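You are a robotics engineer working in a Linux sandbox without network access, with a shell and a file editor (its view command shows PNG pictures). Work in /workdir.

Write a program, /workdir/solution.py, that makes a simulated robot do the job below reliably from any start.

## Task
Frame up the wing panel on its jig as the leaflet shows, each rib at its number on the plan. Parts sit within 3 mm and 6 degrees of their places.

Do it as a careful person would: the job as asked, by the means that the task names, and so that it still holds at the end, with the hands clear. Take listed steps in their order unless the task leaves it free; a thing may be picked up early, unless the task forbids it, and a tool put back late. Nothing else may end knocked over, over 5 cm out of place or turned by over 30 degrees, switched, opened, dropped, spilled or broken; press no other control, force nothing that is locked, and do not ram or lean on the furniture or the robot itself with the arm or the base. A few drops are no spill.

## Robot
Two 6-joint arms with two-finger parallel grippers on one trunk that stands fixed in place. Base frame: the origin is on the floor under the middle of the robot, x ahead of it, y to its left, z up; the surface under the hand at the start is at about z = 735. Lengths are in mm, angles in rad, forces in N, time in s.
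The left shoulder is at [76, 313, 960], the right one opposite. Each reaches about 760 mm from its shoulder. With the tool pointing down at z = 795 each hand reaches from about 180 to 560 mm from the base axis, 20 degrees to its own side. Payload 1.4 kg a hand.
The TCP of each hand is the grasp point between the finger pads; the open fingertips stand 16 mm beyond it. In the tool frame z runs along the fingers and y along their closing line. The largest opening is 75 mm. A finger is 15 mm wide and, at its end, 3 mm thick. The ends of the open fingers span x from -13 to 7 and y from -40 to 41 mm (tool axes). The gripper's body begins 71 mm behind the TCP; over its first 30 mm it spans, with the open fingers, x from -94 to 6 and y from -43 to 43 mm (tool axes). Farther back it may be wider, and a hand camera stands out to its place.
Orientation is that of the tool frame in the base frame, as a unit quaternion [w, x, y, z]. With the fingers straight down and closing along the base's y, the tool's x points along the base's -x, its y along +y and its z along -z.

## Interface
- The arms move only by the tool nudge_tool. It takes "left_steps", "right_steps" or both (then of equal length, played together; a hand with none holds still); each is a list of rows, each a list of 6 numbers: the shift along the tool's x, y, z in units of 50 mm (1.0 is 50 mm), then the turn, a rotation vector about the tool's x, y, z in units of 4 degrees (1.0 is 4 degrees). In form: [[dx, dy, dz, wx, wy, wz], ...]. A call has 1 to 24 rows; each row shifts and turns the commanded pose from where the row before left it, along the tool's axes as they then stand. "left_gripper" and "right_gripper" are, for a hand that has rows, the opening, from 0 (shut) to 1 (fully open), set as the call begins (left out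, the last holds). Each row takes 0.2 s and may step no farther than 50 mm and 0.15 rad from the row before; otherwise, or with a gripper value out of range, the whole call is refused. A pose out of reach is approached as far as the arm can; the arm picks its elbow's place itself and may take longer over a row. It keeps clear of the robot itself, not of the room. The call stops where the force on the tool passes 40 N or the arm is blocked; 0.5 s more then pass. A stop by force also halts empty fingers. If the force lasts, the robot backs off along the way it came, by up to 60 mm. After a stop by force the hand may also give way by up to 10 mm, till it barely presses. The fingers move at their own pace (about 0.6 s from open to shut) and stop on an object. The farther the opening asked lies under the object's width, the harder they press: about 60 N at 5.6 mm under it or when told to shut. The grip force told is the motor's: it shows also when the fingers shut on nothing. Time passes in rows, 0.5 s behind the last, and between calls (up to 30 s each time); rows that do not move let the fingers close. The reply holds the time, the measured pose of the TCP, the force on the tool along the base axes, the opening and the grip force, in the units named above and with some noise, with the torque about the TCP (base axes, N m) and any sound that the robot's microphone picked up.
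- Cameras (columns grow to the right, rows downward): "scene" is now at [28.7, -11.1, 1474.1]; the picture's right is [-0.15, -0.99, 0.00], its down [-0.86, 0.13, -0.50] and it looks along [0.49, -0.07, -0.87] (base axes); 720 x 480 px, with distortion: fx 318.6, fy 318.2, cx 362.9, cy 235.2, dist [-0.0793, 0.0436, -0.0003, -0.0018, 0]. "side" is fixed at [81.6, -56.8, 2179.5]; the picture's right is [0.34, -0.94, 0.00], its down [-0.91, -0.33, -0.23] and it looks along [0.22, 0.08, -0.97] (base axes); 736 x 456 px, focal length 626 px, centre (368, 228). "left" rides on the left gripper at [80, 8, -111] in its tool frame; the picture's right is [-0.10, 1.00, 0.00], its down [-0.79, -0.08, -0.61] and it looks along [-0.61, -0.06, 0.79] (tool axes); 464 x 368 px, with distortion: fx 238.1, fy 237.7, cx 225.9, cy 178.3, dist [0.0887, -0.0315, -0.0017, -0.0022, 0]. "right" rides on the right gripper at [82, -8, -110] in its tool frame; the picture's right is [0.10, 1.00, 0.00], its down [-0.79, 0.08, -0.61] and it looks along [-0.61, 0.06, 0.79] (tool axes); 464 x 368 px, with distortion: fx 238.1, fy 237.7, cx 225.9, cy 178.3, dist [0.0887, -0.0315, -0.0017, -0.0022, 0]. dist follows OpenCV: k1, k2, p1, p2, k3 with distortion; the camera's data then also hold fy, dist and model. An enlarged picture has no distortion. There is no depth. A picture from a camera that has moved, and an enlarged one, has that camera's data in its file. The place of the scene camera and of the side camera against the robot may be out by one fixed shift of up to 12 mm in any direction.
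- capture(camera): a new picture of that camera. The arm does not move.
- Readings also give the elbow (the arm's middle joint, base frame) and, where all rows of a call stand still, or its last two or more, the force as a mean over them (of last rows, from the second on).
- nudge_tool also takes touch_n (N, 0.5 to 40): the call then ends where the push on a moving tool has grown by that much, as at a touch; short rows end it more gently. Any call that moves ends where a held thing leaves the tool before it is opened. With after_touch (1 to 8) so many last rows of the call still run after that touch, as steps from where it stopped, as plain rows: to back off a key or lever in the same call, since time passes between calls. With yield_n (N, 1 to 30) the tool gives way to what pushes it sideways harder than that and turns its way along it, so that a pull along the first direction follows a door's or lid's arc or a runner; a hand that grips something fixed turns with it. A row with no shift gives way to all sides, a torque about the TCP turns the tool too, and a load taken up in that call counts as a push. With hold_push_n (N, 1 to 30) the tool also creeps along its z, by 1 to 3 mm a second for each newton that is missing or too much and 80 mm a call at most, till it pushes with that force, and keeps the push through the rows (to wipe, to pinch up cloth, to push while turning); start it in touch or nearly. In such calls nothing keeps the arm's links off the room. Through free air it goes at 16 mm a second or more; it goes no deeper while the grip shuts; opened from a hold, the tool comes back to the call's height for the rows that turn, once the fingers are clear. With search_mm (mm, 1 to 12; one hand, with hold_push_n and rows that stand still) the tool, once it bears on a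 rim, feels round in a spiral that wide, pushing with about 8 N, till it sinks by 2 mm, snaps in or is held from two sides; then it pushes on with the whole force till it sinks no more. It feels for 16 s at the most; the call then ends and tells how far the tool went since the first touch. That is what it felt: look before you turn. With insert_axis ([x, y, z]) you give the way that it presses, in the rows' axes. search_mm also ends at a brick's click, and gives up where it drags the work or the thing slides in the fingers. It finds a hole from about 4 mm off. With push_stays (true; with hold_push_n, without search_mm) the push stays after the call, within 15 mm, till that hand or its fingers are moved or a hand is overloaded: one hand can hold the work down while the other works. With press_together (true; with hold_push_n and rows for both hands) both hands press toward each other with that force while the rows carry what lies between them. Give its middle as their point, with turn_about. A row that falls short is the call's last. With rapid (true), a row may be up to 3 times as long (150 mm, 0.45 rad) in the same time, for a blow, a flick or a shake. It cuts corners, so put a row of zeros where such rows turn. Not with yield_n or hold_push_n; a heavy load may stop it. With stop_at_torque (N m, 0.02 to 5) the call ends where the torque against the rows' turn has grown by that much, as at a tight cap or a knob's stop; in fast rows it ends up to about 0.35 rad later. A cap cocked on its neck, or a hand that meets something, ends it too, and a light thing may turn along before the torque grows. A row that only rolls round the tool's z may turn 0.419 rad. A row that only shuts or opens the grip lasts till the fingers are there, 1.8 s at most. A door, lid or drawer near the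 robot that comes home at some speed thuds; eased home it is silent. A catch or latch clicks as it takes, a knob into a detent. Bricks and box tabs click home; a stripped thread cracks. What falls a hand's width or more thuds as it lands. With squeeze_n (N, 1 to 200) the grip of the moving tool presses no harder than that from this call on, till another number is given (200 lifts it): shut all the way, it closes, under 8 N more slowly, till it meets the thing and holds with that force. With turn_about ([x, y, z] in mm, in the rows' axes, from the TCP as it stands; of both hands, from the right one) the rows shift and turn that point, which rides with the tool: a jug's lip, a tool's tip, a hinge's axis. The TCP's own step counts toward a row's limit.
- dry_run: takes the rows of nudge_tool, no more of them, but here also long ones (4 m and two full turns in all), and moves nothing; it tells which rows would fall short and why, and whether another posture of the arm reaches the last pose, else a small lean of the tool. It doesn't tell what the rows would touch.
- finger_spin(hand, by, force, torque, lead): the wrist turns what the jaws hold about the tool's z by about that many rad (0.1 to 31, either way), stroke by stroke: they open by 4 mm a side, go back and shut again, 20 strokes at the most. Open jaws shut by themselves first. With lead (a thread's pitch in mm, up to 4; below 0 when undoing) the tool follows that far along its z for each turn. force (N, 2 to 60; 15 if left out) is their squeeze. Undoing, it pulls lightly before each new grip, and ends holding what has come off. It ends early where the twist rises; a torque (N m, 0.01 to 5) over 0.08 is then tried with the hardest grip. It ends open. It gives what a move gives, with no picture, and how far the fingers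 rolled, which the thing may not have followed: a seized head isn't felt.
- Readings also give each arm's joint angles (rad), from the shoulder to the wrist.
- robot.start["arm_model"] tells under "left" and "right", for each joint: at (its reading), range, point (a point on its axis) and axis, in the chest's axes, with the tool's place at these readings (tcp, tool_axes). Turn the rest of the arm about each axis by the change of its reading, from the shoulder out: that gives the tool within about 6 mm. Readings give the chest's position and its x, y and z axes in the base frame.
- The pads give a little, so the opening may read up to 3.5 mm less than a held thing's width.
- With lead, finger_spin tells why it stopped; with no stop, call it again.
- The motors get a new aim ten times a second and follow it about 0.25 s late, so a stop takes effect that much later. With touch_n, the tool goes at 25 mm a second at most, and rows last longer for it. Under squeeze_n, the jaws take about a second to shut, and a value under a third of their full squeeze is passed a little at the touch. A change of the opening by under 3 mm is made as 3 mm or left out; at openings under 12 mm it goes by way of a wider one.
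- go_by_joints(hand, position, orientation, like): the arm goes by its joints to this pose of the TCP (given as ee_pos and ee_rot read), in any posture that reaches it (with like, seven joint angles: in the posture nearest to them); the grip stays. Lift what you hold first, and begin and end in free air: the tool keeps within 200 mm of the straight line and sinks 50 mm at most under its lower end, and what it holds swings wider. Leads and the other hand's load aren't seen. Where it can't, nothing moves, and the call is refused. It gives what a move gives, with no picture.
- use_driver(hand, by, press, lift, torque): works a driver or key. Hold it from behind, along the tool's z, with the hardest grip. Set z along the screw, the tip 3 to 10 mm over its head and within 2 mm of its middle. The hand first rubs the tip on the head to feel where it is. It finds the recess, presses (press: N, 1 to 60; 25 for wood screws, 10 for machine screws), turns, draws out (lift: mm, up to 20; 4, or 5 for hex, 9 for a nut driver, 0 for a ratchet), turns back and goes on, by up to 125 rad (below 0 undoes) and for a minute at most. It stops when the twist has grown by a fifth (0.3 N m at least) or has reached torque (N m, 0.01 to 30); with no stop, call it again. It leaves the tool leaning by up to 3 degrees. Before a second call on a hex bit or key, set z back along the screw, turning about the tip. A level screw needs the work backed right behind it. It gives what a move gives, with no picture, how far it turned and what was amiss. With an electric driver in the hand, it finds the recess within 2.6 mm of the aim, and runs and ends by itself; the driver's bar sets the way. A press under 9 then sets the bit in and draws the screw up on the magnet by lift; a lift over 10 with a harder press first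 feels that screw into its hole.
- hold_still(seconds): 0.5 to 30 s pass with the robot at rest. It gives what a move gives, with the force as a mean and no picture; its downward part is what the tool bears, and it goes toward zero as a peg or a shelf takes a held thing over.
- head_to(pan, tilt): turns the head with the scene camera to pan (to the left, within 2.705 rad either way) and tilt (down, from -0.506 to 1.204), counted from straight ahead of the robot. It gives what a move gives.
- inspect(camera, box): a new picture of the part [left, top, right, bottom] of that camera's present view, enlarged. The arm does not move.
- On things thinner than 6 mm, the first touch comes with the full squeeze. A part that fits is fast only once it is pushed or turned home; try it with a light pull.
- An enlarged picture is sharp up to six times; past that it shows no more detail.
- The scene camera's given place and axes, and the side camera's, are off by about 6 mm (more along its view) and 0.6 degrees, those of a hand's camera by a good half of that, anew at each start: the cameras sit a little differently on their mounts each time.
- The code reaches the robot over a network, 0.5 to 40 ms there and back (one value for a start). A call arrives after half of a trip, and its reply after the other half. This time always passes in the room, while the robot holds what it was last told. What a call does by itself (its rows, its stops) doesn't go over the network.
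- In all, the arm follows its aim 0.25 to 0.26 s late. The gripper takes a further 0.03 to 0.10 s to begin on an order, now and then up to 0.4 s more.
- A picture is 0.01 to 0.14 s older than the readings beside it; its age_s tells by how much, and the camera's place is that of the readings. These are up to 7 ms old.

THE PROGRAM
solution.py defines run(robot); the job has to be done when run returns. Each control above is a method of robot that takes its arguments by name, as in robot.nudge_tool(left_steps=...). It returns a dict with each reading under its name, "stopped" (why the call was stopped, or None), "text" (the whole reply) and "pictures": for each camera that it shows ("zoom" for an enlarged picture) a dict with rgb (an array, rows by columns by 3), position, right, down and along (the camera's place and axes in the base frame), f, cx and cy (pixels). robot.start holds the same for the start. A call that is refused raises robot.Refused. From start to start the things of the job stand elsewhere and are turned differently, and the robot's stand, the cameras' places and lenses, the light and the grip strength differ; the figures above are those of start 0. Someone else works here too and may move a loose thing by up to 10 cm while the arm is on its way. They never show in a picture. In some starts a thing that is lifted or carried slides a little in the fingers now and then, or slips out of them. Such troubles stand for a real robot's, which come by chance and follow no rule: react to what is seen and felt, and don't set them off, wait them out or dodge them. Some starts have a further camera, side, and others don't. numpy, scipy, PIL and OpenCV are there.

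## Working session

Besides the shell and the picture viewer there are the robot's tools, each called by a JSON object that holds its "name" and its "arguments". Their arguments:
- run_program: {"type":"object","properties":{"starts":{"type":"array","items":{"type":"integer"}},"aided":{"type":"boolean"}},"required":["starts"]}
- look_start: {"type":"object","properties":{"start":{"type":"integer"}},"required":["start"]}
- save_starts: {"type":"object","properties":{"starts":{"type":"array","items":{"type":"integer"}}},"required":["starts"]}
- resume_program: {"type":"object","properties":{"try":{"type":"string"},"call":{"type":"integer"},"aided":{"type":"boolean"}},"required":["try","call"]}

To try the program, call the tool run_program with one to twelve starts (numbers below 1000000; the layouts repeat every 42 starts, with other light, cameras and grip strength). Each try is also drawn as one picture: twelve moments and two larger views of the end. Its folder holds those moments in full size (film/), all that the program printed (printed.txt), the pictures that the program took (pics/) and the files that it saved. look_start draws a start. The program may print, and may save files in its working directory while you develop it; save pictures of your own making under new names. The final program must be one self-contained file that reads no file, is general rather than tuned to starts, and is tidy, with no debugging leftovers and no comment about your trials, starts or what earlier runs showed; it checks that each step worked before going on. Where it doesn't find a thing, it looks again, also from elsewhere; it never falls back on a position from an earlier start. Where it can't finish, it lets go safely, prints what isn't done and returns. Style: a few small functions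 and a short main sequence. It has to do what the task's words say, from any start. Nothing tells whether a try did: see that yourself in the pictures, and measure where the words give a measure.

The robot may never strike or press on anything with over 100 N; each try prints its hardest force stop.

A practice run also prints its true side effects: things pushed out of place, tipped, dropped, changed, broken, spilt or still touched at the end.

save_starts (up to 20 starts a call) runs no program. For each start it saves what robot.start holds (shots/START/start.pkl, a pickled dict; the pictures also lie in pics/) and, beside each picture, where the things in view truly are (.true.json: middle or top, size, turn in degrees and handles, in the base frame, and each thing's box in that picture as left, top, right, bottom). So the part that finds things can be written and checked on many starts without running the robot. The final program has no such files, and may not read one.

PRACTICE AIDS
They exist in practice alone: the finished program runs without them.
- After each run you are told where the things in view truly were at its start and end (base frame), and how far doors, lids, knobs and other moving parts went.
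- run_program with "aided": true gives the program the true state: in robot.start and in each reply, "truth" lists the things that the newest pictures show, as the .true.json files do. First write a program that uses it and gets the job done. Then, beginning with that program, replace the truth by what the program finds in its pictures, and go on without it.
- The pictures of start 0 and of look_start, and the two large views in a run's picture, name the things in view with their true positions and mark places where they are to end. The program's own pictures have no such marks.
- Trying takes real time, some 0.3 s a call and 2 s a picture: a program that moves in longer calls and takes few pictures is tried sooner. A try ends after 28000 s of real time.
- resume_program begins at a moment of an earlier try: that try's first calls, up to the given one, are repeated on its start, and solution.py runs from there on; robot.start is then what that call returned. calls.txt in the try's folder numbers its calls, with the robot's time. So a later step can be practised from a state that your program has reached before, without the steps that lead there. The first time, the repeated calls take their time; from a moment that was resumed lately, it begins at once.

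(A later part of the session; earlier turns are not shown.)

```bash
cd /workdir && python3 -c "
import json,pickle,numpy as np
ref=None
for s in list(range(44))+[100,1000,54321]:
    d=pickle.load(open(f'shots/{s}/start.pkl','rb'))
    T={}
    for c in ['scene','side','left','right']:
        try: t=json.load(open(f'shots/{s}/pics/000_{c}.true.json'))['things']
        except: continue
        for x in t: T[(x['name'],tuple(x['size']))]=x
    j=[x for x in T.values() if x['name']=='wing jig'][0]
    rel={k:(tuple(np.array(x['centre'])-j['centre']),abs(x['yaw'])) for k,x in T.items()}
    if ref is None: ref=rel
    diff=[(k,v) for k,v in rel.items() if k in ref and v!=ref[k] and k[0]!='carbon arm']
    p=d['pictures']
    print(s,j['centre'],j['yaw'],list(p),p['scene']['rgb'].shape,p['left']['rgb'].shape,round(p['scene']['f']),round(p['left']['f']),round(p['right']['f']),p['scene']['position'],d['chest position'],diff, [k[0] for k in rel if k not in ref])
"

```

```text
0 [443.0, -20.0, 761.0] -90.0 ['scene', 'right', 'left', 'side'] (480, 720, 3) (368, 464, 3) 319 238 238 [  28.7  -11.1 1474.1] [-0.0, -0.2, 960.0] [] []
1 [443.0, 30.0, 761.0] -90.0 ['scene', 'right', 'left', 'side'] (480, 720, 3) (368, 464, 3) 326 238 238 [  30.4    1.9 1474.9] [-0.1, -0.1, 960.1] [] ['green project board']
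2 [443.0, -120.0, 761.0] -90.0 ['scene', 'right', 'left', 'side'] (480, 720, 3) (368, 464, 3) 353 238 238 [  27.7  -12.3 1473.3] [-0.1, -0.1, 959.9] [] ['green project board']
3 [443.0, -20.0, 761.0] -90.0 ['scene', 'right', 'left', 'side'] (480, 720, 3) (368, 464, 3) 295 238 238 [  28.   -10.1 1473.2] [-0.1, -0.0, 960.1] [] ['green project board']
4 [443.0, 30.0, 761.0] -90.0 ['scene', 'right', 'left', 'side'] (480, 720, 3) (368, 464, 3) 366 238 238 [  28.9    4.1 1473.5] [-0.0, 0.1, 960.1] [] ['green project board']
5 [393.0, 80.0, 761.0] -90.0 ['scene', 'right', 'left', 'side'] (480, 720, 3) (368, 464, 3) 369 238 238 [  25.9    9.4 1471.4] [0.1, 0.1, 959.9] [] ['green project board']
6 [393.0, -120.0, 761.0] -90.0 ['scene', 'right', 'left', 'side'] (480, 720, 3) (368, 464, 3) 376 238 238 [  24.6  -16.2 1471.3] [0.1, -0.2, 960.0] [] ['green project board']
7 [443.0, -120.0, 761.0] -90.0 ['scene', 'right', 'left', 'side'] (480, 720, 3) (368, 464, 3) 312 238 238 [  28.4   -5.2 1473.2] [0.1, -0.1, 960.1] [] []
8 [493.0, -70.0, 761.0] -90.0 ['scene', 'right', 'left', 'side'] (480, 720, 3) (368, 464, 3) 395 238 238 [  41.3   -5.3 1487.1] [-0.2, -0.0, 960.0] [] ['racing drone']
9 [443.0, -70.0, 761.0] -90.0 ['scene', 'right', 'left', 'side'] (480, 720, 3) (368, 464, 3) 331 238 238 [  18.3  -21.3 1467.4] [-0.1, 0.1, 960.0] [] ['racing drone']
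10 [443.0, 30.0, 761.0] -90.0 ['scene', 'right', 'left', 'side'] (480, 720, 3) (368, 464, 3) 307 238 238 [  29.5    2.1 1474. ] [0.1, -0.1, 960.0] [] ['green project board']
11 [493.0, 30.0, 761.0] -90.0 ['scene', 'right', 'left', 'side'] (480, 720, 3) (368, 464, 3) 308 238 238 [  17.2    2.2 1464.2] [0.0, -0.1, 960.1] [] ['racing drone']
12 [493.0, -20.0, 761.0] -90.0 ['scene', 'right', 'left', 'side'] (480, 720, 3) (368, 464, 3) 323 238 238 [  31.8    4.1 1476.3] [0.1, 0.2, 959.7] [] ['green project board']
13 [393.0, 80.0, 761.0] -90.0 ['scene', 'right', 'left', 'side'] (480, 720, 3) (368, 464, 3) 293 238 238 [  26.2    2.5 1471.1] [-0.1, -0.0, 960.1] [] ['green project board']
14 [393.0, -70.0, 761.0] -90.0 ['scene', 'right', 'left', 'side'] (480, 720, 3) (368, 464, 3) 385 238 238 [  25.4  -11.3 1471.1] [-0.2, -0.0, 959.7] [] ['green project board']
15 [443.0, -20.0, 761.0] -90.0 ['scene', 'right', 'left', 'side'] (480, 720, 3) (368, 464, 3) 316 238 238 [3.050e+01 7.000e-01 1.475e+03] [0.2, 0.1, 960.0] [] ['green project board']
16 [393.0, -120.0, 761.0] -90.0 ['scene', 'right', 'left', 'side'] (480, 720, 3) (368, 464, 3) 362 238 238 [  25.4  -12.1 1471.3] [0.0, 0.0, 960.0] [] ['green project board']
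17 [443.0, -120.0, 761.0] -90.0 ['scene', 'right', 'left', 'side'] (480, 720, 3) (368, 464, 3) 290 238 238 [  16.6  -25.3 1467.3] [0.0, 0.1, 960.0] [] []
18 [493.0, -70.0, 761.0] -90.0 ['scene', 'right', 'left', 'side'] (480, 720, 3) (368, 464, 3) 307 238 238 [ 3.3700e+01 -1.0000e-01  1.4781e+03] [0.1, 0.1, 960.0] [] ['green project board']
19 [443.0, -70.0, 761.0] -90.0 ['scene', 'right', 'left', 'side'] (480, 720, 3) (368, 464, 3) 306 238 238 [  29.7   -5.7 1474.3] [-0.2, 0.1, 959.9] [] ['green project board']
20 [443.0, 30.0, 761.0] -90.0 ['scene', 'right', 'left', 'side'] (480, 720, 3) (368, 464, 3) 338 238 238 [  30.4    2.5 1475. ] [-0.1, 0.1, 960.1] [] ['green project board']
21 [493.0, 30.0, 761.0] -90.0 ['scene', 'right', 'left', 'side'] (480, 720, 3) (368, 464, 3) 317 238 238 [  34.2    8.7 1479.2] [0.1, 0.3, 960.0] [] ['green project board']
22 [493.0, -20.0, 761.0] -90.0 ['scene', 'right', 'left', 'side'] (480, 720, 3) (368, 464, 3) 292 238 238 [  22.9  -19.4 1470.5] [0.1, 0.0, 959.9] [] ['green project board']
23 [393.0, 80.0, 761.0] -90.0 ['scene', 'right', 'left', 'side'] (480, 720, 3) (368, 464, 3) 354 238 238 [  24.9   12.8 1470.9] [-0.0, 0.1, 960.0] [] ['green project board']
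24 [393.0, -70.0, 761.0] -90.0 ['scene', 'right', 'left', 'side'] (480, 720, 3) (368, 464, 3) 364 238 238 [  25.4   -5.2 1470.6] [0.0, 0.1, 959.9] [] ['green project board']
25 [443.0, -20.0, 761.0] -90.0 ['scene', 'right', 'left', 'side'] (480, 720, 3) (368, 464, 3) 307 238 238 [ 3.0300e+01 -9.0000e-01  1.4747e+03] [-0.1, 0.1, 960.1] [] ['green project board']
26 [493.0, -70.0, 761.0] -90.0 ['scene', 'right', 'left', 'side'] (480, 720, 3) (368, 464, 3) 386 238 238 [  30.7  -11.8 1476.1] [-0.0, 0.0, 960.1] [] ['green project board']
27 [443.0, -70.0, 761.0] -90.0 ['scene', 'right', 'left', 'side'] (480, 720, 3) (368, 464, 3) 398 238 238 [  31.9   -1.8 1476.3] [0.2, -0.1, 960.1] [] []
28 [443.0, 30.0, 761.0] -90.0 ['scene', 'right', 'left', 'side'] (480, 720, 3) (368, 464, 3) 336 238 238 [  29.     9.3 1474.1] [-0.0, 0.1, 960.1] [] ['green project board']
29 [493.0, 30.0, 761.0] -90.0 ['scene', 'right', 'left', 'side'] (480, 720, 3) (368, 464, 3) 323 238 238 [  22.2   15.5 1469.3] [0.2, -0.0, 960.0] [] ['racing drone']
30 [493.0, -20.0, 761.0] -90.0 ['scene', 'right', 'left', 'side'] (480, 720, 3) (368, 464, 3) 375 238 238 [  31.1   -2.7 1475.6] [-0.1, -0.1, 960.1] [] ['green project board']
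31 [393.0, 80.0, 761.0] -90.0 ['scene', 'right', 'left', 'side'] (480, 720, 3) (368, 464, 3) 389 238 238 [  34.8    5.1 1479.5] [-0.0, -0.1, 959.9] [] []
32 [393.0, -70.0, 761.0] -90.0 ['scene', 'right', 'left', 'side'] (480, 720, 3) (368, 464, 3) 300 238 238 [  26.2   -8.1 1471.3] [0.1, 0.2, 960.1] [] ['green project board']
33 [443.0, -20.0, 761.0] -90.0 ['scene', 'right', 'left', 'side'] (480, 720, 3) (368, 464, 3) 361 238 238 [2.9600e+01 6.0000e-01 1.4741e+03] [0.1, 0.1, 960.3] [] ['green project board']
34 [443.0, 30.0, 761.0] -90.0 ['scene', 'right', 'left', 'side'] (480, 720, 3) (368, 464, 3) 366 238 238 [  28.3    8.4 1473.4] [-0.0, 0.2, 960.0] [] ['green project board']
35 [493.0, 30.0, 761.0] -90.0 ['scene', 'right', 'left', 'side'] (480, 720, 3) (368, 464, 3) 322 238 238 [  25.9   -5.  1471. ] [0.2, -0.0, 960.0] [] ['racing drone']
36 [493.0, -20.0, 761.0] -90.0 ['scene', 'right', 'left', 'side'] (480, 720, 3) (368, 464, 3) 334 238 238 [  27.3   -9.3 1472.5] [0.1, -0.1, 960.0] [] ['green project board']
37 [393.0, 80.0, 761.0] -90.0 ['scene', 'right', 'left', 'side'] (480, 720, 3) (368, 464, 3) 346 238 238 [  25.7    6.6 1470.9] [-0.0, 0.1, 960.0] [] ['green project board']
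38 [393.0, -70.0, 761.0] -90.0 ['scene', 'right', 'left', 'side'] (480, 720, 3) (368, 464, 3) 326 238 238 [  26.3   -4.3 1471.3] [-0.2, -0.1, 960.0] [] ['green project board']
39 [443.0, -20.0, 761.0] -90.0 ['scene', 'right', 'left', 'side'] (480, 720, 3) (368, 464, 3) 308 238 238 [2.9400e+01 1.0000e-01 1.4739e+03] [-0.0, 0.0, 960.1] [] ['green project board']
40 [393.0, -70.0, 761.0] -90.0 ['scene', 'right', 'left', 'side'] (480, 720, 3) (368, 464, 3) 378 238 238 [  25.9   -7.2 1471.1] [0.1, 0.1, 960.0] [] ['green project board']
41 [443.0, -20.0, 761.0] -90.0 ['scene', 'right', 'left', 'side'] (480, 720, 3) (368, 464, 3) 398 238 238 [  33.8   -1.9 1478.3] [0.0, -0.0, 959.9] [] ['green project board']
42 [443.0, -20.0, 761.0] -90.0 ['scene', 'right', 'left', 'side'] (480, 720, 3) (368, 464, 3) 315 238 238 [  28.9   -7.1 1473.8] [-0.1, -0.0, 959.9] [] ['green project board']
43 [443.0, 30.0, 761.0] -90.0 ['scene', 'right', 'left', 'side'] (480, 720, 3) (368, 464, 3) 304 238 238 [  19.3    9.2 1466.1] [0.0, -0.2, 959.9] [] ['green project board']
100 [393.0, -120.0, 761.0] -90.0 ['scene', 'right', 'left', 'side'] (480, 720, 3) (368, 464, 3) 385 238 238 [  25.7  -11.7 1471.5] [-0.1, 0.0, 960.0] [] ['green project board']
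1000 [443.0, 30.0, 761.0] -90.0 ['scene', 'right', 'left', 'side'] (480, 720, 3) (368, 464, 3) 375 238 238 [  28.3   10.8 1473.6] [0.2, 0.1, 959.9] [] ['green project board']
54321 [443.0, -20.0, 761.0] -90.0 ['scene', 'right', 'left', 'side'] (480, 720, 3) (368, 464, 3) 332 238 238 [  27.5   -9.7 1472.8] [-0.1, -0.1, 959.9] [] ['green project board']
```

```bash
cd /workdir && cat > solution.py <<'EOF'
import numpy as np, pickle, os, time
from scipy.spatial.transform import Rotation as Ro
np.set_printoptions(precision=2,suppress=True,linewidth=200)
def Rq(q): return Ro.from_quat([q[1],q[2],q[3],q[0]]).as_matrix()
def run(robot):
    print(os.getcwd(), os.listdir('.'), os.path.exists('/workdir/shots'), os.cpu_count())
    s=robot.start
    p=np.array(s['right_ee_pos']);R=Rq(s['right_ee_rot'])
    log=[]
    def go(rows,tag,**kw):
        nonlocal p,R
        t=time.time()
        r=robot.nudge_tool(right_steps=rows,**kw)
        for w in rows:
            p=p+R@np.array(w[:3])*50; R=R@Ro.from_rotvec(np.radians(4*np.array(w[3:],float))).as_matrix()
        m=np.array(r['right_ee_pos']);Rm=Rq(r['right_ee_rot'])
        print(tag,r['time'],'cmd',p,'err',m-p,np.degrees(Ro.from_matrix(Rm@R.T).as_rotvec()),'q',np.round(r['right_joint angles'],3).tolist(),'F',r['right_contact_force'],r['stopped'],round(time.time()-t,2))
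        log.append((tag,rows,p,R,r))
        return r
    go([[0]*6],'zero')
    go([[-0.5,0.4,0.5,0,0,0]]*4,'move')
    for i in range(4): go([[0]*6],'zero')
    r=robot.hold_still(seconds=5); print(r['text'])
    go([[0]*6],'zero')
    for ax in range(3):
        for sg,n in ((1,6),(-1,12),(1,6)):
            for i in range(n):
                w=[0]*6;w[ax]=sg*0.04
                go([w],f'ax{ax}{sg}')
    for sg,n in ((1,6),(-1,12),(1,6)):
        for i in range(n):
            go([[0,0,0,0,0,sg*0.25]],f'rz{sg}')
    print(robot.dry_run(right_steps=[[-8,0,0,0,0,0]])['text'])
    pickle.dump(log,open('log.pkl','wb'))
EOF
```

```text
(no output)
```

{"name": "run_program", "arguments": {"starts": [0]}}

```text
start 0: the program ran to its end; ended at 81 s after 105 calls; force stops 0; side effects: none; picture: runs/005_start0/film.png
truly, at the start (base frame, mm): wing jig middle [443.0, -20.0, 761.0], turned -90.0 degrees; leading edge strip middle [630.0, -14.0, 767.0], turned -93.0 degrees; trailing edge strip middle [584.0, -14.0, 762.0], turned -84.0 degrees; slotted spar web middle [309.0, -10.0, 756.0], turned -90.0 degrees; numbered rib middle [411.0, -365.0, 759.0], turned -180.0 degrees; numbered rib middle [411.0, 332.0, 759.0], turned 180.0 degrees; numbered rib middle [523.0, -362.0, 758.0], turned 180.0 degrees; numbered rib middle [523.0, 334.0, 758.0], turned 180.0 degrees; numbered rib middle [355.0, -360.0, 758.0], turned -180.0 degrees; numbered rib middle [355.0, 337.0, 757.0], turned -180.0 degrees; numbered rib middle [467.0, -357.0, 757.0], turned 180.0 degrees; numbered rib middle [467.0, 339.0, 756.0], turned 180.0 degrees; numbered rib middle [579.0, 340.0, 756.0], turned 180.0 degrees; top spar middle [277.0, -20.0, 762.0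], turned -90.0 degrees; wing tip block middle [586.0, -334.0, 753.0], turned -4.0 degrees; carbon arm middle [199.0, 684.0, 952.0], turned 3.0 degrees
truly, at the end (base frame, mm): wing jig middle [443.0, -20.0, 761.0], turned -90.0 degrees; leading edge strip middle [630.0, -14.0, 767.0], turned -93.0 degrees; trailing edge strip middle [584.0, -14.0, 762.0], turned -84.0 degrees; slotted spar web middle [309.0, -10.0, 756.0], turned -90.0 degrees; numbered rib middle [411.0, -365.0, 759.0], turned -180.0 degrees; numbered rib middle [411.0, 332.0, 759.0], turned 180.0 degrees; numbered rib middle [523.0, -362.0, 758.0], turned 180.0 degrees; numbered rib middle [523.0, 334.0, 758.0], turned 180.0 degrees; numbered rib middle [355.0, -360.0, 758.0], turned -180.0 degrees; numbered rib middle [355.0, 337.0, 757.0], turned -180.0 degrees; numbered rib middle [467.0, -357.0, 757.0], turned 180.0 degrees; numbered rib middle [467.0, 339.0, 756.0], turned 180.0 degrees; numbered rib middle [579.0, 340.0, 756.0], turned 180.0 degrees; top spar middle [277.0, -20.0, 762.0], turned -90.0 degrees; wing tip block middle [586.0, -334.0, 753.0], turned -4.0 degrees; green project board middle [455.0, -20.0, 747.0], turned -90.0 degrees
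1 -0.86] q [0.586, 0.881, 0.0, 1.005, 1.248, 1.562, 0.627] F [-7.5, -4.4, -2.2] None 0.56
rz-1 71.6 cmd [411.79 -32.31 867.27] err [ 0.91 -0.69  1.53] [ 0.    0.   -1.18] q [0.586, 0.881, 0.0, 1.004, 1.246, 1.562, 0.614] F [-3.3, -2.6, 0.3] None 0.5
rz-1 72.3 cmd [411.79 -32.31 867.27] err [ 0.71 -0.99  1.63] [ 0.12  0.01 -1.03] q [0.588, 0.881, 0.0, 1.004, 1.248, 1.562, 0.597] F [-2.2, -2.9, -1.0] None 1.12
rz-1 73.0 cmd [411.79 -32.31 867.27] err [ 0.61 -1.69  1.53] [ 0.12 -0.1  -1.12] q [0.588, 0.881, 0.0, 1.004, 1.246, 1.562, 0.581] F [-3.8, -2.5, -0.2] None 0.48
rz-1 73.8 cmd [411.79 -32.31 867.27] err [ 0.61 -2.09  1.53] [ 0.12 -0.09 -1.31] q [0.588, 0.881, 0.0, 1.004, 1.246, 1.562, 0.567] F [-2.6, -2.1, -0.1] None 0.47
rz-1 74.5 cmd [411.79 -32.31 867.27] err [ 0.81 -3.19  1.53] [ 0.01 -0.09 -1.28] q [0.588, 0.881, 0.0, 1.004, 1.246, 1.562, 0.548] F [-4.7, -3.5, -0.5] None 0.46
rz-1 75.2 cmd [411.79 -32.31 867.27] err [ 0.41 -3.89  1.43] [ 0.01 -0.08 -1.25] q [0.588, 0.881, 0.0, 1.004, 1.248, 1.562, 0.532] F [-8.7, -6.6, -1.9] None 0.47
rz-1 76.0 cmd [411.79 -32.31 867.27] err [ 1.31 -2.49  3.03] [ 0.25 -0.29 -1.45] q [0.592, 0.881, 0.0, 0.997, 1.248, 1.562, 0.518] F [-7.9, -7.1, -1.5] None 0.47
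rz-1 76.8 cmd [411.79 -32.31 867.27] err [ 2.21 -2.39  5.53] [ 0.38 -0.39 -1.42] q [0.592, 0.881, 0.0, 0.986, 1.255, 1.562, 0.501] F [-9.5, -7.5, -2.5] None 0.51
rz1 77.5 cmd [411.79 -32.31 867.27] err [ 2.21 -1.89  5.43] [ 0.38 -0.52 -0.19] q [0.593, 0.881, 0.0, 0.986, 1.253, 1.562, 0.499] F [-7.5, -5.7, -1.2] None 1.08
rz1 78.2 cmd [411.79 -32.31 867.27] err [ 2.41 -1.59  5.83] [ 0.49 -0.65  0.47] q [0.593, 0.881, 0.0, 0.984, 1.253, 1.562, 0.506] F [-1.5, -2.4, 1.5] None 0.48
rz1 78.9 cmd [411.79 -32.31 867.27] err [ 2.51 -0.79  5.33] [ 0.49 -0.77  0.67] q [0.593, 0.883, 0.0, 0.984, 1.251, 1.562, 0.52] F [2.1, 1.8, 2.6] None 0.47
rz1 79.7 cmd [411.79 -32.31 867.27] err [ 1.91 -0.39  4.83] [ 0.35 -0.44  0.52] q [0.593, 0.881, 0.0, 0.988, 1.253, 1.562, 0.539] F [-1.6, -2.5, -0.1] None 0.48
rz1 80.4 cmd [411.79 -32.31 867.27] err [2.11 0.11 4.83] [ 0.35 -0.45  0.6 ] q [0.592, 0.881, 0.0, 0.988, 1.253, 1.562, 0.555] F [1.2, 0.5, 0.9] None 0.49
rz1 81.1 cmd [411.79 -32.31 867.27] err [1.91 0.51 4.73] [ 0.35 -0.46  0.57] q [0.592, 0.881, 0.0, 0.988, 1.253, 1.562, 0.572] F [1.9, 1.2, 1.1] None 0.46
right hand would fall short: row 1 (row 1: joint 4 at its end (1 is at the shoulder); short by 356.0 mm and 0.0 rad; no clear posture reaches the last pose from here)
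```

```bash
cd /workdir && ls runs runs/003*; cut -c1-190 runs/003*/printed.txt
```

```text
runs:
002_start0
005_start0ls: cannot access 'runs/003*': No such file or directory
cut: 'runs/003*/printed.txt': No such file or directory
```

```bash
cd /workdir && ls runs/005*; grep -v '^left_\|^right_\|^chest\|^head' runs/005*/printed.txt | sed 's/cmd \[[^]]*\]//; s/None//' | cut -c1-170
```

```text
calls.txt
film
film.png
log.pkl
pics
printed.txt
solution.py
/workdir/runs/005_start0 ['.link', 'solution.py', 'printed.txt', 'pics'] True 2
zero 0.8  err [0. 0. 0.] [0. 0. 0.] q [0.555, 0.291, 0.0, 1.545, 1.297, 1.562, 0.546] F [-0.3, -0.9, -0.6]  0.57
move 2.2  err [ 3.01 -2.89  3.13] [ 0.46 -0.8   0.22] q [0.585, 0.869, 0.0, 1.018, 1.23, 1.562, 0.571] F [-6.2, -4.7, -2.6]  0.81
zero 2.9  err [ 2.81 -2.69  3.63] [ 0.46 -0.57  0.23] q [0.585, 0.874, 0.0, 1.005, 1.241, 1.562, 0.571] F [-8.7, -7.5, -1.8]  0.49
zero 3.6  err [ 2.81 -2.69  3.73] [ 0.46 -0.57  0.23] q [0.585, 0.874, 0.0, 1.005, 1.241, 1.562, 0.571] F [-8.1, -5.6, -1.7]  0.45
zero 4.3  err [ 2.81 -2.59  3.73] [ 0.46 -0.57  0.23] q [0.585, 0.874, 0.0, 1.005, 1.241, 1.562, 0.571] F [-7.9, -6.9, -2.6]  0.46
zero 5.0  err [ 2.81 -2.49  3.73] [ 0.46 -0.57  0.23] q [0.585, 0.874, 0.0, 1.005, 1.241, 1.562, 0.571] F [-9.1, -6.8, -1.4]  0.47
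time: 10.6
zero 11.3  err [ 3.01 -1.99  3.93] [ 0.46 -0.57  0.23] q [0.586, 0.876, 0.0, 1.002, 1.243, 1.562, 0.571] F [-8.0, -6.8, -1.5]  1.1
ax01 12.0  err [ 5.21 -1.47  4.23] [ 0.46 -0.69  0.11] q [0.586, 0.876, 0.0, 1.0, 1.243, 1.562, 0.574] F [0.7, -0.3, 0.8]  0.49
ax01 12.7  err [ 3.61 -2.75  0.74] [0. 0. 0.] q [0.588, 0.876, 0.0, 1.016, 1.241, 1.562, 0.576] F [5.0, 3.2, 1.3]  0.48
ax01 13.4  err [ 0.01 -4.83 -5.06] [-0.69  1.14  0.01] q [0.592, 0.878, 0.0, 1.04, 1.237, 1.562, 0.579] F [8.4, 4.4, 0.1]  0.47
ax01 14.3  err [ 1.41 -4.01 -5.76] [-0.69  1.03  0.01] q [0.592, 0.878, 0.0, 1.044, 1.234, 1.562, 0.581] F [9.7, 4.9, 0.4]  0.51
ax01 15.0  err [-0.09 -4.39 -8.65] [-1.04  1.48  0.12] q [0.597, 0.874, 0.0, 1.063, 1.227, 1.562, 0.585] F [9.5, 6.0, -1.0]  0.47
ax01 15.7  err [ 0.61 -4.57 -8.45] [-0.92  1.48  0.01] q [0.597, 0.867, 0.0, 1.075, 1.222, 1.562, 0.586] F [10.1, 6.0, -0.1]  0.49
ax0-1 16.4  err [-1.19 -4.29 -8.45] [-0.92  1.37  0.01] q [0.599, 0.866, 0.0, 1.075, 1.22, 1.562, 0.586] F [7.6, 4.0, 0.0]  1.08
ax0-1 17.2  err [-3.59 -4.61 -8.56] [-0.92  1.37  0.01] q [0.597, 0.866, 0.0, 1.077, 1.22, 1.562, 0.586] F [-1.3, -1.9, -1.5]  0.47
ax0-1 17.9  err [-4.29 -4.13 -7.36] [-0.81  1.26  0.01] q [0.597, 0.866, 0.0, 1.072, 1.22, 1.562, 0.586] F [-3.1, -2.6, -2.9]  0.47
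ax0-1 18.6  err [-1.79 -1.85 -3.56] [-0.23  0.34  0.  ] q [0.595, 0.866, 0.0, 1.054, 1.22, 1.562, 0.586] F [-5.7, -3.4, -1.1]  0.48
ax0-1 19.3  err [-1.19 -0.67  0.03] [ 0.12 -0.23 -0.12] q [0.595, 0.866, 0.0, 1.038, 1.225, 1.562, 0.585] F [-8.1, -5.0, -2.6]  0.49
ax0-1 20.1  err [-0.69  0.61  4.53] [ 0.58 -0.68 -0.  ] q [0.593, 0.864, 0.0, 1.021, 1.234, 1.562, 0.585] F [-10.4, -6.0, -1.4]  0.49
ax0-1 20.8  err [-0.59  1.29  6.12] [ 0.58 -0.8  -0.12] q [0.592, 0.869, 0.0, 1.005, 1.241, 1.562, 0.585] F [-11.9, -6.9, -1.1]  0.48
ax0-1 21.5  err [-1.09  1.57  5.12] [ 0.58 -0.8  -0.23] q [0.592, 0.88, 0.0, 0.99, 1.248, 1.562, 0.585] F [-12.0, -7.0, -1.0]  1.11
ax0-1 22.2  err [-1.19  3.15  5.72] [ 0.58 -0.8  -0.12] q [0.592, 0.892, 0.0, 0.965, 1.257, 1.562, 0.585] F [-11.5, -7.5, -0.9]  0.48
ax0-1 23.0  err [-1.99  3.23  5.41] [ 0.46 -0.8  -0.23] q [0.592, 0.899, 0.0, 0.953, 1.264, 1.562, 0.585] F [-11.1, -6.2, -2.4]  0.49
ax0-1 23.7  err [-1.89  3.51  5.41] [ 0.58 -0.91 -0.12] q [0.588, 0.911, 0.0, 0.934, 1.271, 1.562, 0.583] F [-11.9, -6.9, -2.0]  0.48
ax0-1 24.4  err [-1.49  3.69  5.3 ] [ 0.58 -0.8  -0.23] q [0.586, 0.922, 0.0, 0.911, 1.281, 1.562, 0.581] F [-11.1, -7.5, -1.5]  0.49
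ax01 25.2  err [0.71 3.81 5.51] [ 0.58 -0.91 -0.23] q [0.586, 0.923, 0.0, 0.909, 1.283, 1.562, 0.579] F [1.0, 0.8, 0.7]  0.55
ax01 25.9  err [1.51 3.33 4.11] [ 0.35 -0.57 -0.23] q [0.586, 0.923, 0.0, 0.915, 1.283, 1.562, 0.581] F [3.2, 2.5, 2.2]  0.51
ax01 26.7  err [-1.29  0.25 -0.98] [-0.35  0.46 -0.11] q [0.586, 0.925, 0.0, 0.937, 1.283, 1.562, 0.581] F [6.3, 4.2, 1.0]  1.24
ax01 27.4  err [ 0.01  0.37 -2.08] [-0.35  0.57 -0.23] q [0.588, 0.925, 0.0, 0.941, 1.279, 1.562, 0.581] F [7.6, 4.9, 1.9]  0.59
ax01 28.1  err [-1.49 -1.21 -7.88] [-0.92  1.37 -0.22] q [0.59, 0.925, 0.0, 0.965, 1.271, 1.562, 0.581] F [10.7, 7.1, 0.9]  0.55
ax01 28.9  err [ -1.69  -2.09 -11.07] [-1.04  1.6  -0.11] q [0.59, 0.922, 0.0, 0.986, 1.258, 1.562, 0.581] F [10.5, 8.2, -0.1]  0.58
ax11 29.6  err [ -1.77  -3.29 -10.5 ] [-0.92  1.48  0.01] q [0.592, 0.92, 0.0, 0.988, 1.257, 1.562, 0.581] F [4.9, 2.5, -1.1]  0.65
ax11 30.3  err [ -2.25  -5.09 -10.52] [-1.04  1.48  0.01] q [0.593, 0.92, 0.0, 0.988, 1.257, 1.562, 0.583] F [-0.5, -0.5, -2.6]  0.47
ax11 31.0  err [-1.93 -6.59 -9.84] [-0.92  1.37  0.01] q [0.593, 0.92, 0.0, 0.986, 1.258, 1.562, 0.583] F [-2.6, -2.6, -3.5]  0.53
ax11 31.7  err [ 0.29 -4.79 -6.77] [-0.35  0.69  0.12] q [0.599, 0.918, 0.0, 0.97, 1.258, 1.562, 0.586] F [-5.3, -4.3, -2.2]  1.12
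ax11 32.5  err [ 1.41 -4.39 -4.19] [-0.12  0.34  0.12] q [0.6, 0.918, 0.0, 0.958, 1.262, 1.562, 0.588] F [-4.9, -3.7, -2.3]  0.5
ax11 33.2  err [ 0.43 -4.19 -3.12] [-0.12  0.23  0.12] q [0.606, 0.918, 0.0, 0.953, 1.264, 1.562, 0.593] F [-6.7, -5.9, -2.3]  0.49
ax1-1 33.9  err [ 0.81 -1.79 -2.59] [-0.    0.11  0.12] q [0.606, 0.92, 0.0, 0.951, 1.265, 1.562, 0.593] F [0.6, 0.7, -0.7]  0.49
ax1-1 34.6  err [ 1.29  0.11 -2.17] [-0.   -0.    0.11] q [0.606, 0.92, 0.0, 0.951, 1.264, 1.562, 0.593] F [6.2, 4.9, 1.3]  0.51
ax1-1 35.4  err [ 1.27  1.11 -2.64] [-0.    0.11  0.  ] q [0.604, 0.918, 0.0, 0.951, 1.264, 1.562, 0.593] F [7.6, 5.6, 1.4]  0.49
ax1-1 36.1  err [-0.45  0.81 -4.92] [-0.35  0.57 -0.11] q [0.6, 0.918, 0.0, 0.963, 1.264, 1.562, 0.592] F [7.1, 5.6, 1.7]  0.51
ax1-1 36.8  err [-3.17  0.41 -8.4 ] [-0.81  1.37 -0.11] q [0.6, 0.92, 0.0, 0.979, 1.262, 1.562, 0.592] F [8.7, 6.5, 0.3]  1.12
ax1-1 37.5  err [ -3.99   1.81 -10.27] [-0.92  1.37 -0.22] q [0.599, 0.918, 0.0, 0.986, 1.257, 1.562, 0.592] F [10.6, 7.9, 0.5]  0.5
ax1-1 38.2  err [-4.21  1.61 -9.95] [-1.04  1.37 -0.22] q [0.595, 0.911, 0.0, 1.0, 1.251, 1.562, 0.59] F [9.8, 7.2, 0.3]  0.47
ax1-1 39.0  err [ -4.03   1.51 -10.52] [-1.04  1.49 -0.22] q [0.592, 0.906, 0.0, 1.012, 1.246, 1.562, 0.586] F [9.1, 8.3, 0.0]  0.49
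ax1-1 39.7  err [-3.25  1.61 -9.8 ] [-0.92  1.26 -0.22] q [0.588, 0.899, 0.0, 1.021, 1.241, 1.562, 0.583] F [9.6, 8.2, -0.5]  0.49
ax1-1 40.4  err [-3.57  1.71 -9.68] [-0.92  1.37 -0.22] q [0.585, 0.894, 0.0, 1.031, 1.237, 1.562, 0.579] F [10.1, 7.6, 0.2]  0.5
ax1-1 41.1  err [ -4.59   1.61 -10.35] [-1.04  1.49 -0.22] q [0.583, 0.887, 0.0, 1.047, 1.23, 1.562, 0.576] F [10.5, 7.7, -0.5]  0.51
ax1-1 41.9  err [-3.91  1.61 -9.43] [-0.92  1.37 -0.22] q [0.578, 0.881, 0.0, 1.052, 1.229, 1.562, 0.572] F [9.4, 6.9, 0.4]  1.18
ax11 42.6  err [-3.89 -0.39 -9.35] [-0.92  1.37 -0.22] q [0.578, 0.881, 0.0, 1.054, 1.227, 1.562, 0.571] F [5.3, 4.3, -0.9]  0.49
ax11 43.3  err [-4.07 -2.29 -9.38] [-0.92  1.37 -0.11] q [0.578, 0.88, 0.0, 1.054, 1.227, 1.562, 0.571] F [2.6, 2.3, -1.7]  0.47
ax11 44.0  err [-4.85 -3.89 -9.5 ] [-0.92  1.37 -0.11] q [0.581, 0.88, 0.0, 1.054, 1.229, 1.562, 0.572] F [-2.4, -2.0, -2.8]  0.52
ax11 44.8  err [-1.43 -2.59 -5.82] [-0.35  0.69  0.  ] q [0.581, 0.88, 0.0, 1.037, 1.229, 1.562, 0.572] F [-5.0, -3.4, -2.1]  0.49
ax11 45.5  err [ 0.29 -2.89 -3.35] [-0.12  0.23  0.  ] q [0.583, 0.88, 0.0, 1.026, 1.23, 1.562, 0.572] F [-5.1, -4.5, -2.2]  0.48
ax11 46.2  err [ 1.91 -3.59 -0.67] [ 0.12 -0.23 -0.  ] q [0.585, 0.88, 0.0, 1.014, 1.236, 1.562, 0.572] F [-7.4, -6.6, -2.6]  0.49
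ax21 46.9  err [ 2.11 -3.31  1.43] [ 0.12 -0.23 -0.  ] q [0.585, 0.881, 0.0, 1.012, 1.236, 1.562, 0.574] F [-3.0, -3.0, -1.4]  1.12
ax21 47.6  err [ 1.9  -2.64  3.43] [ 0.23 -0.34 -0.  ] q [0.585, 0.881, 0.0, 1.012, 1.234, 1.562, 0.574] F [-1.2, -2.3, 0.5]  0.47
ax21 48.4  err [ 2.1  -2.56  5.23] [ 0.23 -0.34 -0.  ] q [0.585, 0.881, 0.0, 1.012, 1.232, 1.562, 0.574] F [0.9, -1.0, 2.8]  0.48
ax21 49.1  err [ 2.6  -2.39  6.93] [ 0.35 -0.46 -0.  ] q [0.585, 0.881, 0.0, 1.012, 1.23, 1.562, 0.574] F [1.7, -1.1, 2.4]  0.48
ax21 49.8  err [ 2.79 -2.21  7.23] [ 0.35 -0.46  0.11] q [0.586, 0.881, 0.0, 1.019, 1.223, 1.562, 0.574] F [2.9, 1.1, 1.9]  0.49
ax21 50.5  err [ 3.49 -1.63  8.53] [ 0.35 -0.57  0.11] q [0.586, 0.881, 0.0, 1.021, 1.216, 1.562, 0.574] F [3.6, 1.6, 2.5]  0.48
ax2-1 51.3  err [ 3.59 -1.61  6.43] [ 0.35 -0.57  0.11] q [0.586, 0.881, 0.0, 1.021, 1.216, 1.562, 0.574] F [1.2, 0.3, 2.3]  0.47
ax2-1 52.0  err [ 3.2  -1.69  4.53] [ 0.35 -0.57  0.11] q [0.586, 0.881, 0.0, 1.023, 1.218, 1.562, 0.574] F [-2.7, -2.0, 0.0]  1.2
ax2-1 52.7  err [ 3.   -1.76  2.63] [ 0.35 -0.46  0.11] q [0.586, 0.881, 0.0, 1.023, 1.218, 1.562, 0.574] F [-2.1, -2.9, 0.4]  0.53
ax2-1 53.4  err [ 2.5  -1.94  0.53] [ 0.35 -0.46  0.11] q [0.586, 0.881, 0.0, 1.023, 1.22, 1.562, 0.574] F [-4.3, -3.1, -1.0]  0.53
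ax2-1 54.2  err [ 1.31 -2.71 -0.77] [ 0.12 -0.11  0.11] q [0.586, 0.881, 0.0, 1.021, 1.229, 1.562, 0.574] F [-7.1, -5.7, -2.0]  0.51
ax2-1 54.9  err [ 1.31 -2.69 -0.97] [ 0.12 -0.11  0.11] q [0.586, 0.881, 0.0, 1.014, 1.236, 1.562, 0.574] F [-6.5, -5.3, -2.3]  0.47
ax2-1 55.6  err [ 1.42 -2.57 -0.87] [ 0.12 -0.11  0.11] q [0.586, 0.881, 0.0, 1.007, 1.243, 1.562, 0.574] F [-6.5, -4.9, -2.0]  0.48
ax2-1 56.3  err [ 1.02 -2.64 -1.27] [ 0.12 -0.11  0.11] q [0.586, 0.88, 0.0, 1.002, 1.25, 1.562, 0.574] F [-8.1, -5.8, -2.2]  0.48
ax2-1 57.0  err [ 2.12 -2.02  0.03] [ 0.23 -0.23  0.11] q [0.586, 0.88, 0.0, 0.988, 1.26, 1.562, 0.574] F [-7.8, -5.3, -1.4]  1.07
ax2-1 57.8  err [ 1.33 -2.39 -1.57] [ 0.12 -0.11  0.11] q [0.586, 0.88, 0.0, 0.988, 1.265, 1.562, 0.574] F [-5.2, -3.9, -1.5]  0.47
ax2-1 58.5  err [ 0.93 -2.97 -2.07] [-0.   -0.    0.11] q [0.586, 0.88, 0.0, 0.984, 1.271, 1.562, 0.574] F [-8.1, -6.7, -2.4]  0.48
ax2-1 59.2  err [ 0.84 -2.75 -2.07] [-0.   -0.    0.11] q [0.586, 0.88, 0.0, 0.974, 1.281, 1.562, 0.574] F [-6.9, -5.6, -2.5]  0.47
ax21 59.9  err [ 0.93 -2.57  0.03] [-0.   -0.    0.11] q [0.586, 0.88, 0.0, 0.974, 1.281, 1.562, 0.574] F [-3.5, -2.3, -0.9]  0.47
ax21 60.7  err [ 1.23 -2.39  1.93] [-0.   -0.    0.11] q [0.586, 0.88, 0.0, 0.972, 1.279, 1.562, 0.574] F [0.6, 0.9, 1.1]  0.48
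ax21 61.4  err [ 1.32 -2.22  3.83] [ 0.12 -0.11  0.11] q [0.586, 0.88, 0.0, 0.972, 1.279, 1.562, 0.574] F [1.3, 0.0, 2.0]  0.49
ax21 62.1  err [ 1.32 -2.14  4.23] [ 0.12 -0.11  0.11] q [0.586, 0.881, 0.0, 0.979, 1.272, 1.562, 0.574] F [3.7, 2.6, 2.9]  1.13
ax21 62.8  err [ 1.72 -2.07  3.93] [ 0.12 -0.11  0.11] q [0.586, 0.881, 0.0, 0.986, 1.262, 1.562, 0.574] F [4.3, 2.6, 2.6]  0.46
ax21 63.5  err [ 1.61 -1.69  4.63] [ 0.23 -0.11  0.11] q [0.586, 0.881, 0.0, 0.991, 1.257, 1.562, 0.574] F [3.8, 2.3, 2.7]  0.47
rz1 64.3  err [ 0.51 -2.49  0.93] [-0.    0.1   0.66] q [0.586, 0.881, 0.0, 1.007, 1.246, 1.562, 0.583] F [5.4, 2.6, 1.6]  0.48
rz1 65.0  err [ 0.41 -2.19  0.83] [-0.11  0.21  0.63] q [0.586, 0.881, 0.0, 1.009, 1.246, 1.562, 0.6] F [-0.8, -1.4, 0.0]  0.49
rz1 65.7  err [ 0.41 -1.49  0.83] [-0.11  0.21  0.71] q [0.586, 0.881, 0.0, 1.009, 1.248, 1.562, 0.616] F [-1.4, -1.0, -1.1]  0.52
rz1 66.5  err [ 0.71 -1.19  0.93] [-0.11  0.2   0.79] q [0.585, 0.881, 0.0, 1.007, 1.248, 1.562, 0.632] F [0.5, -0.2, 0.5]  0.51
rz1 67.2  err [ 0.81 -0.79  0.83] [-0.11  0.2   0.87] q [0.585, 0.881, 0.0, 1.007, 1.248, 1.562, 0.648] F [0.2, 1.2, 0.5]  1.1
rz1 67.9  err [ 1.31 -0.39  0.83] [-0.11  0.19  0.96] q [0.583, 0.881, 0.0, 1.007, 1.246, 1.562, 0.661] F [4.6, 2.2, 1.6]  0.5
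rz-1 68.6  err [ 0.51 -0.19  0.43] [-0.11  0.32 -0.27] q [0.585, 0.881, 0.0, 1.011, 1.246, 1.562, 0.667] F [3.0, 2.2, 1.2]  0.56
rz-1 69.3  err [ 0.01 -0.59  0.43] [-0.22  0.33 -0.93] q [0.585, 0.881, 0.0, 1.011, 1.248, 1.562, 0.661] F [-3.1, -1.5, -0.8]  0.55
rz-1 70.1  err [-0.19 -0.09  0.33] [-0.22  0.34 -1.24] q [0.586, 0.881, 0.0, 1.011, 1.248, 1.562, 0.649] F [-2.1, -1.4, -0.5]  0.54
rz-1 70.9  err [ 0.71 -0.49  1.53] [ 0.    0.11 -0.86] q [0.586, 0.881, 0.0, 1.005, 1.248, 1.562, 0.627] F [-7.5, -4.4, -2.2]  0.56
rz-1 71.6  err [ 0.91 -0.69  1.53] [ 0.    0.   -1.18] q [0.586, 0.881, 0.0, 1.004, 1.246, 1.562, 0.614] F [-3.3, -2.6, 0.3]  0.5
rz-1 72.3  err [ 0.71 -0.99  1.63] [ 0.12  0.01 -1.03] q [0.588, 0.881, 0.0, 1.004, 1.248, 1.562, 0.597] F [-2.2, -2.9, -1.0]  1.12
rz-1 73.0  err [ 0.61 -1.69  1.53] [ 0.12 -0.1  -1.12] q [0.588, 0.881, 0.0, 1.004, 1.246, 1.562, 0.581] F [-3.8, -2.5, -0.2]  0.48
rz-1 73.8  err [ 0.61 -2.09  1.53] [ 0.12 -0.09 -1.31] q [0.588, 0.881, 0.0, 1.004, 1.246, 1.562, 0.567] F [-2.6, -2.1, -0.1]  0.47
rz-1 74.5  err [ 0.81 -3.19  1.53] [ 0.01 -0.09 -1.28] q [0.588, 0.881, 0.0, 1.004, 1.246, 1.562, 0.548] F [-4.7, -3.5, -0.5]  0.46
rz-1 75.2  err [ 0.41 -3.89  1.43] [ 0.01 -0.08 -1.25] q [0.588, 0.881, 0.0, 1.004, 1.248, 1.562, 0.532] F [-8.7, -6.6, -1.9]  0.47
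rz-1 76.0  err [ 1.31 -2.49  3.03] [ 0.25 -0.29 -1.45] q [0.592, 0.881, 0.0, 0.997, 1.248, 1.562, 0.518] F [-7.9, -7.1, -1.5]  0.47
rz-1 76.8  err [ 2.21 -2.39  5.53] [ 0.38 -0.39 -1.42] q [0.592, 0.881, 0.0, 0.986, 1.255, 1.562, 0.501] F [-9.5, -7.5, -2.5]  0.51
rz1 77.5  err [ 2.21 -1.89  5.43] [ 0.38 -0.52 -0.19] q [0.593, 0.881, 0.0, 0.986, 1.253, 1.562, 0.499] F [-7.5, -5.7, -1.2]  1.08
rz1 78.2  err [ 2.41 -1.59  5.83] [ 0.49 -0.65  0.47] q [0.593, 0.881, 0.0, 0.984, 1.253, 1.562, 0.506] F [-1.5, -2.4, 1.5]  0.48
rz1 78.9  err [ 2.51 -0.79  5.33] [ 0.49 -0.77  0.67] q [0.593, 0.883, 0.0, 0.984, 1.251, 1.562, 0.52] F [2.1, 1.8, 2.6]  0.47
rz1 79.7  err [ 1.91 -0.39  4.83] [ 0.35 -0.44  0.52] q [0.593, 0.881, 0.0, 0.988, 1.253, 1.562, 0.539] F [-1.6, -2.5, -0.1]  0.48
rz1 80.4  err [2.11 0.11 4.83] [ 0.35 -0.45  0.6 ] q [0.592, 0.881, 0.0, 0.988, 1.253, 1.562, 0.555] F [1.2, 0.5, 0.9]  0.49
rz1 81.1  err [1.91 0.51 4.73] [ 0.35 -0.46  0.57] q [0.592, 0.881, 0.0, 0.988, 1.253, 1.562, 0.572] F [1.9, 1.2, 1.1]  0.46
right hand would fall short: row 1 (row 1: joint 4 at its end (1 is at the shoulder); short by 356.0 mm and 0.0 rad; no clear posture reaches the last pose from here)
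```

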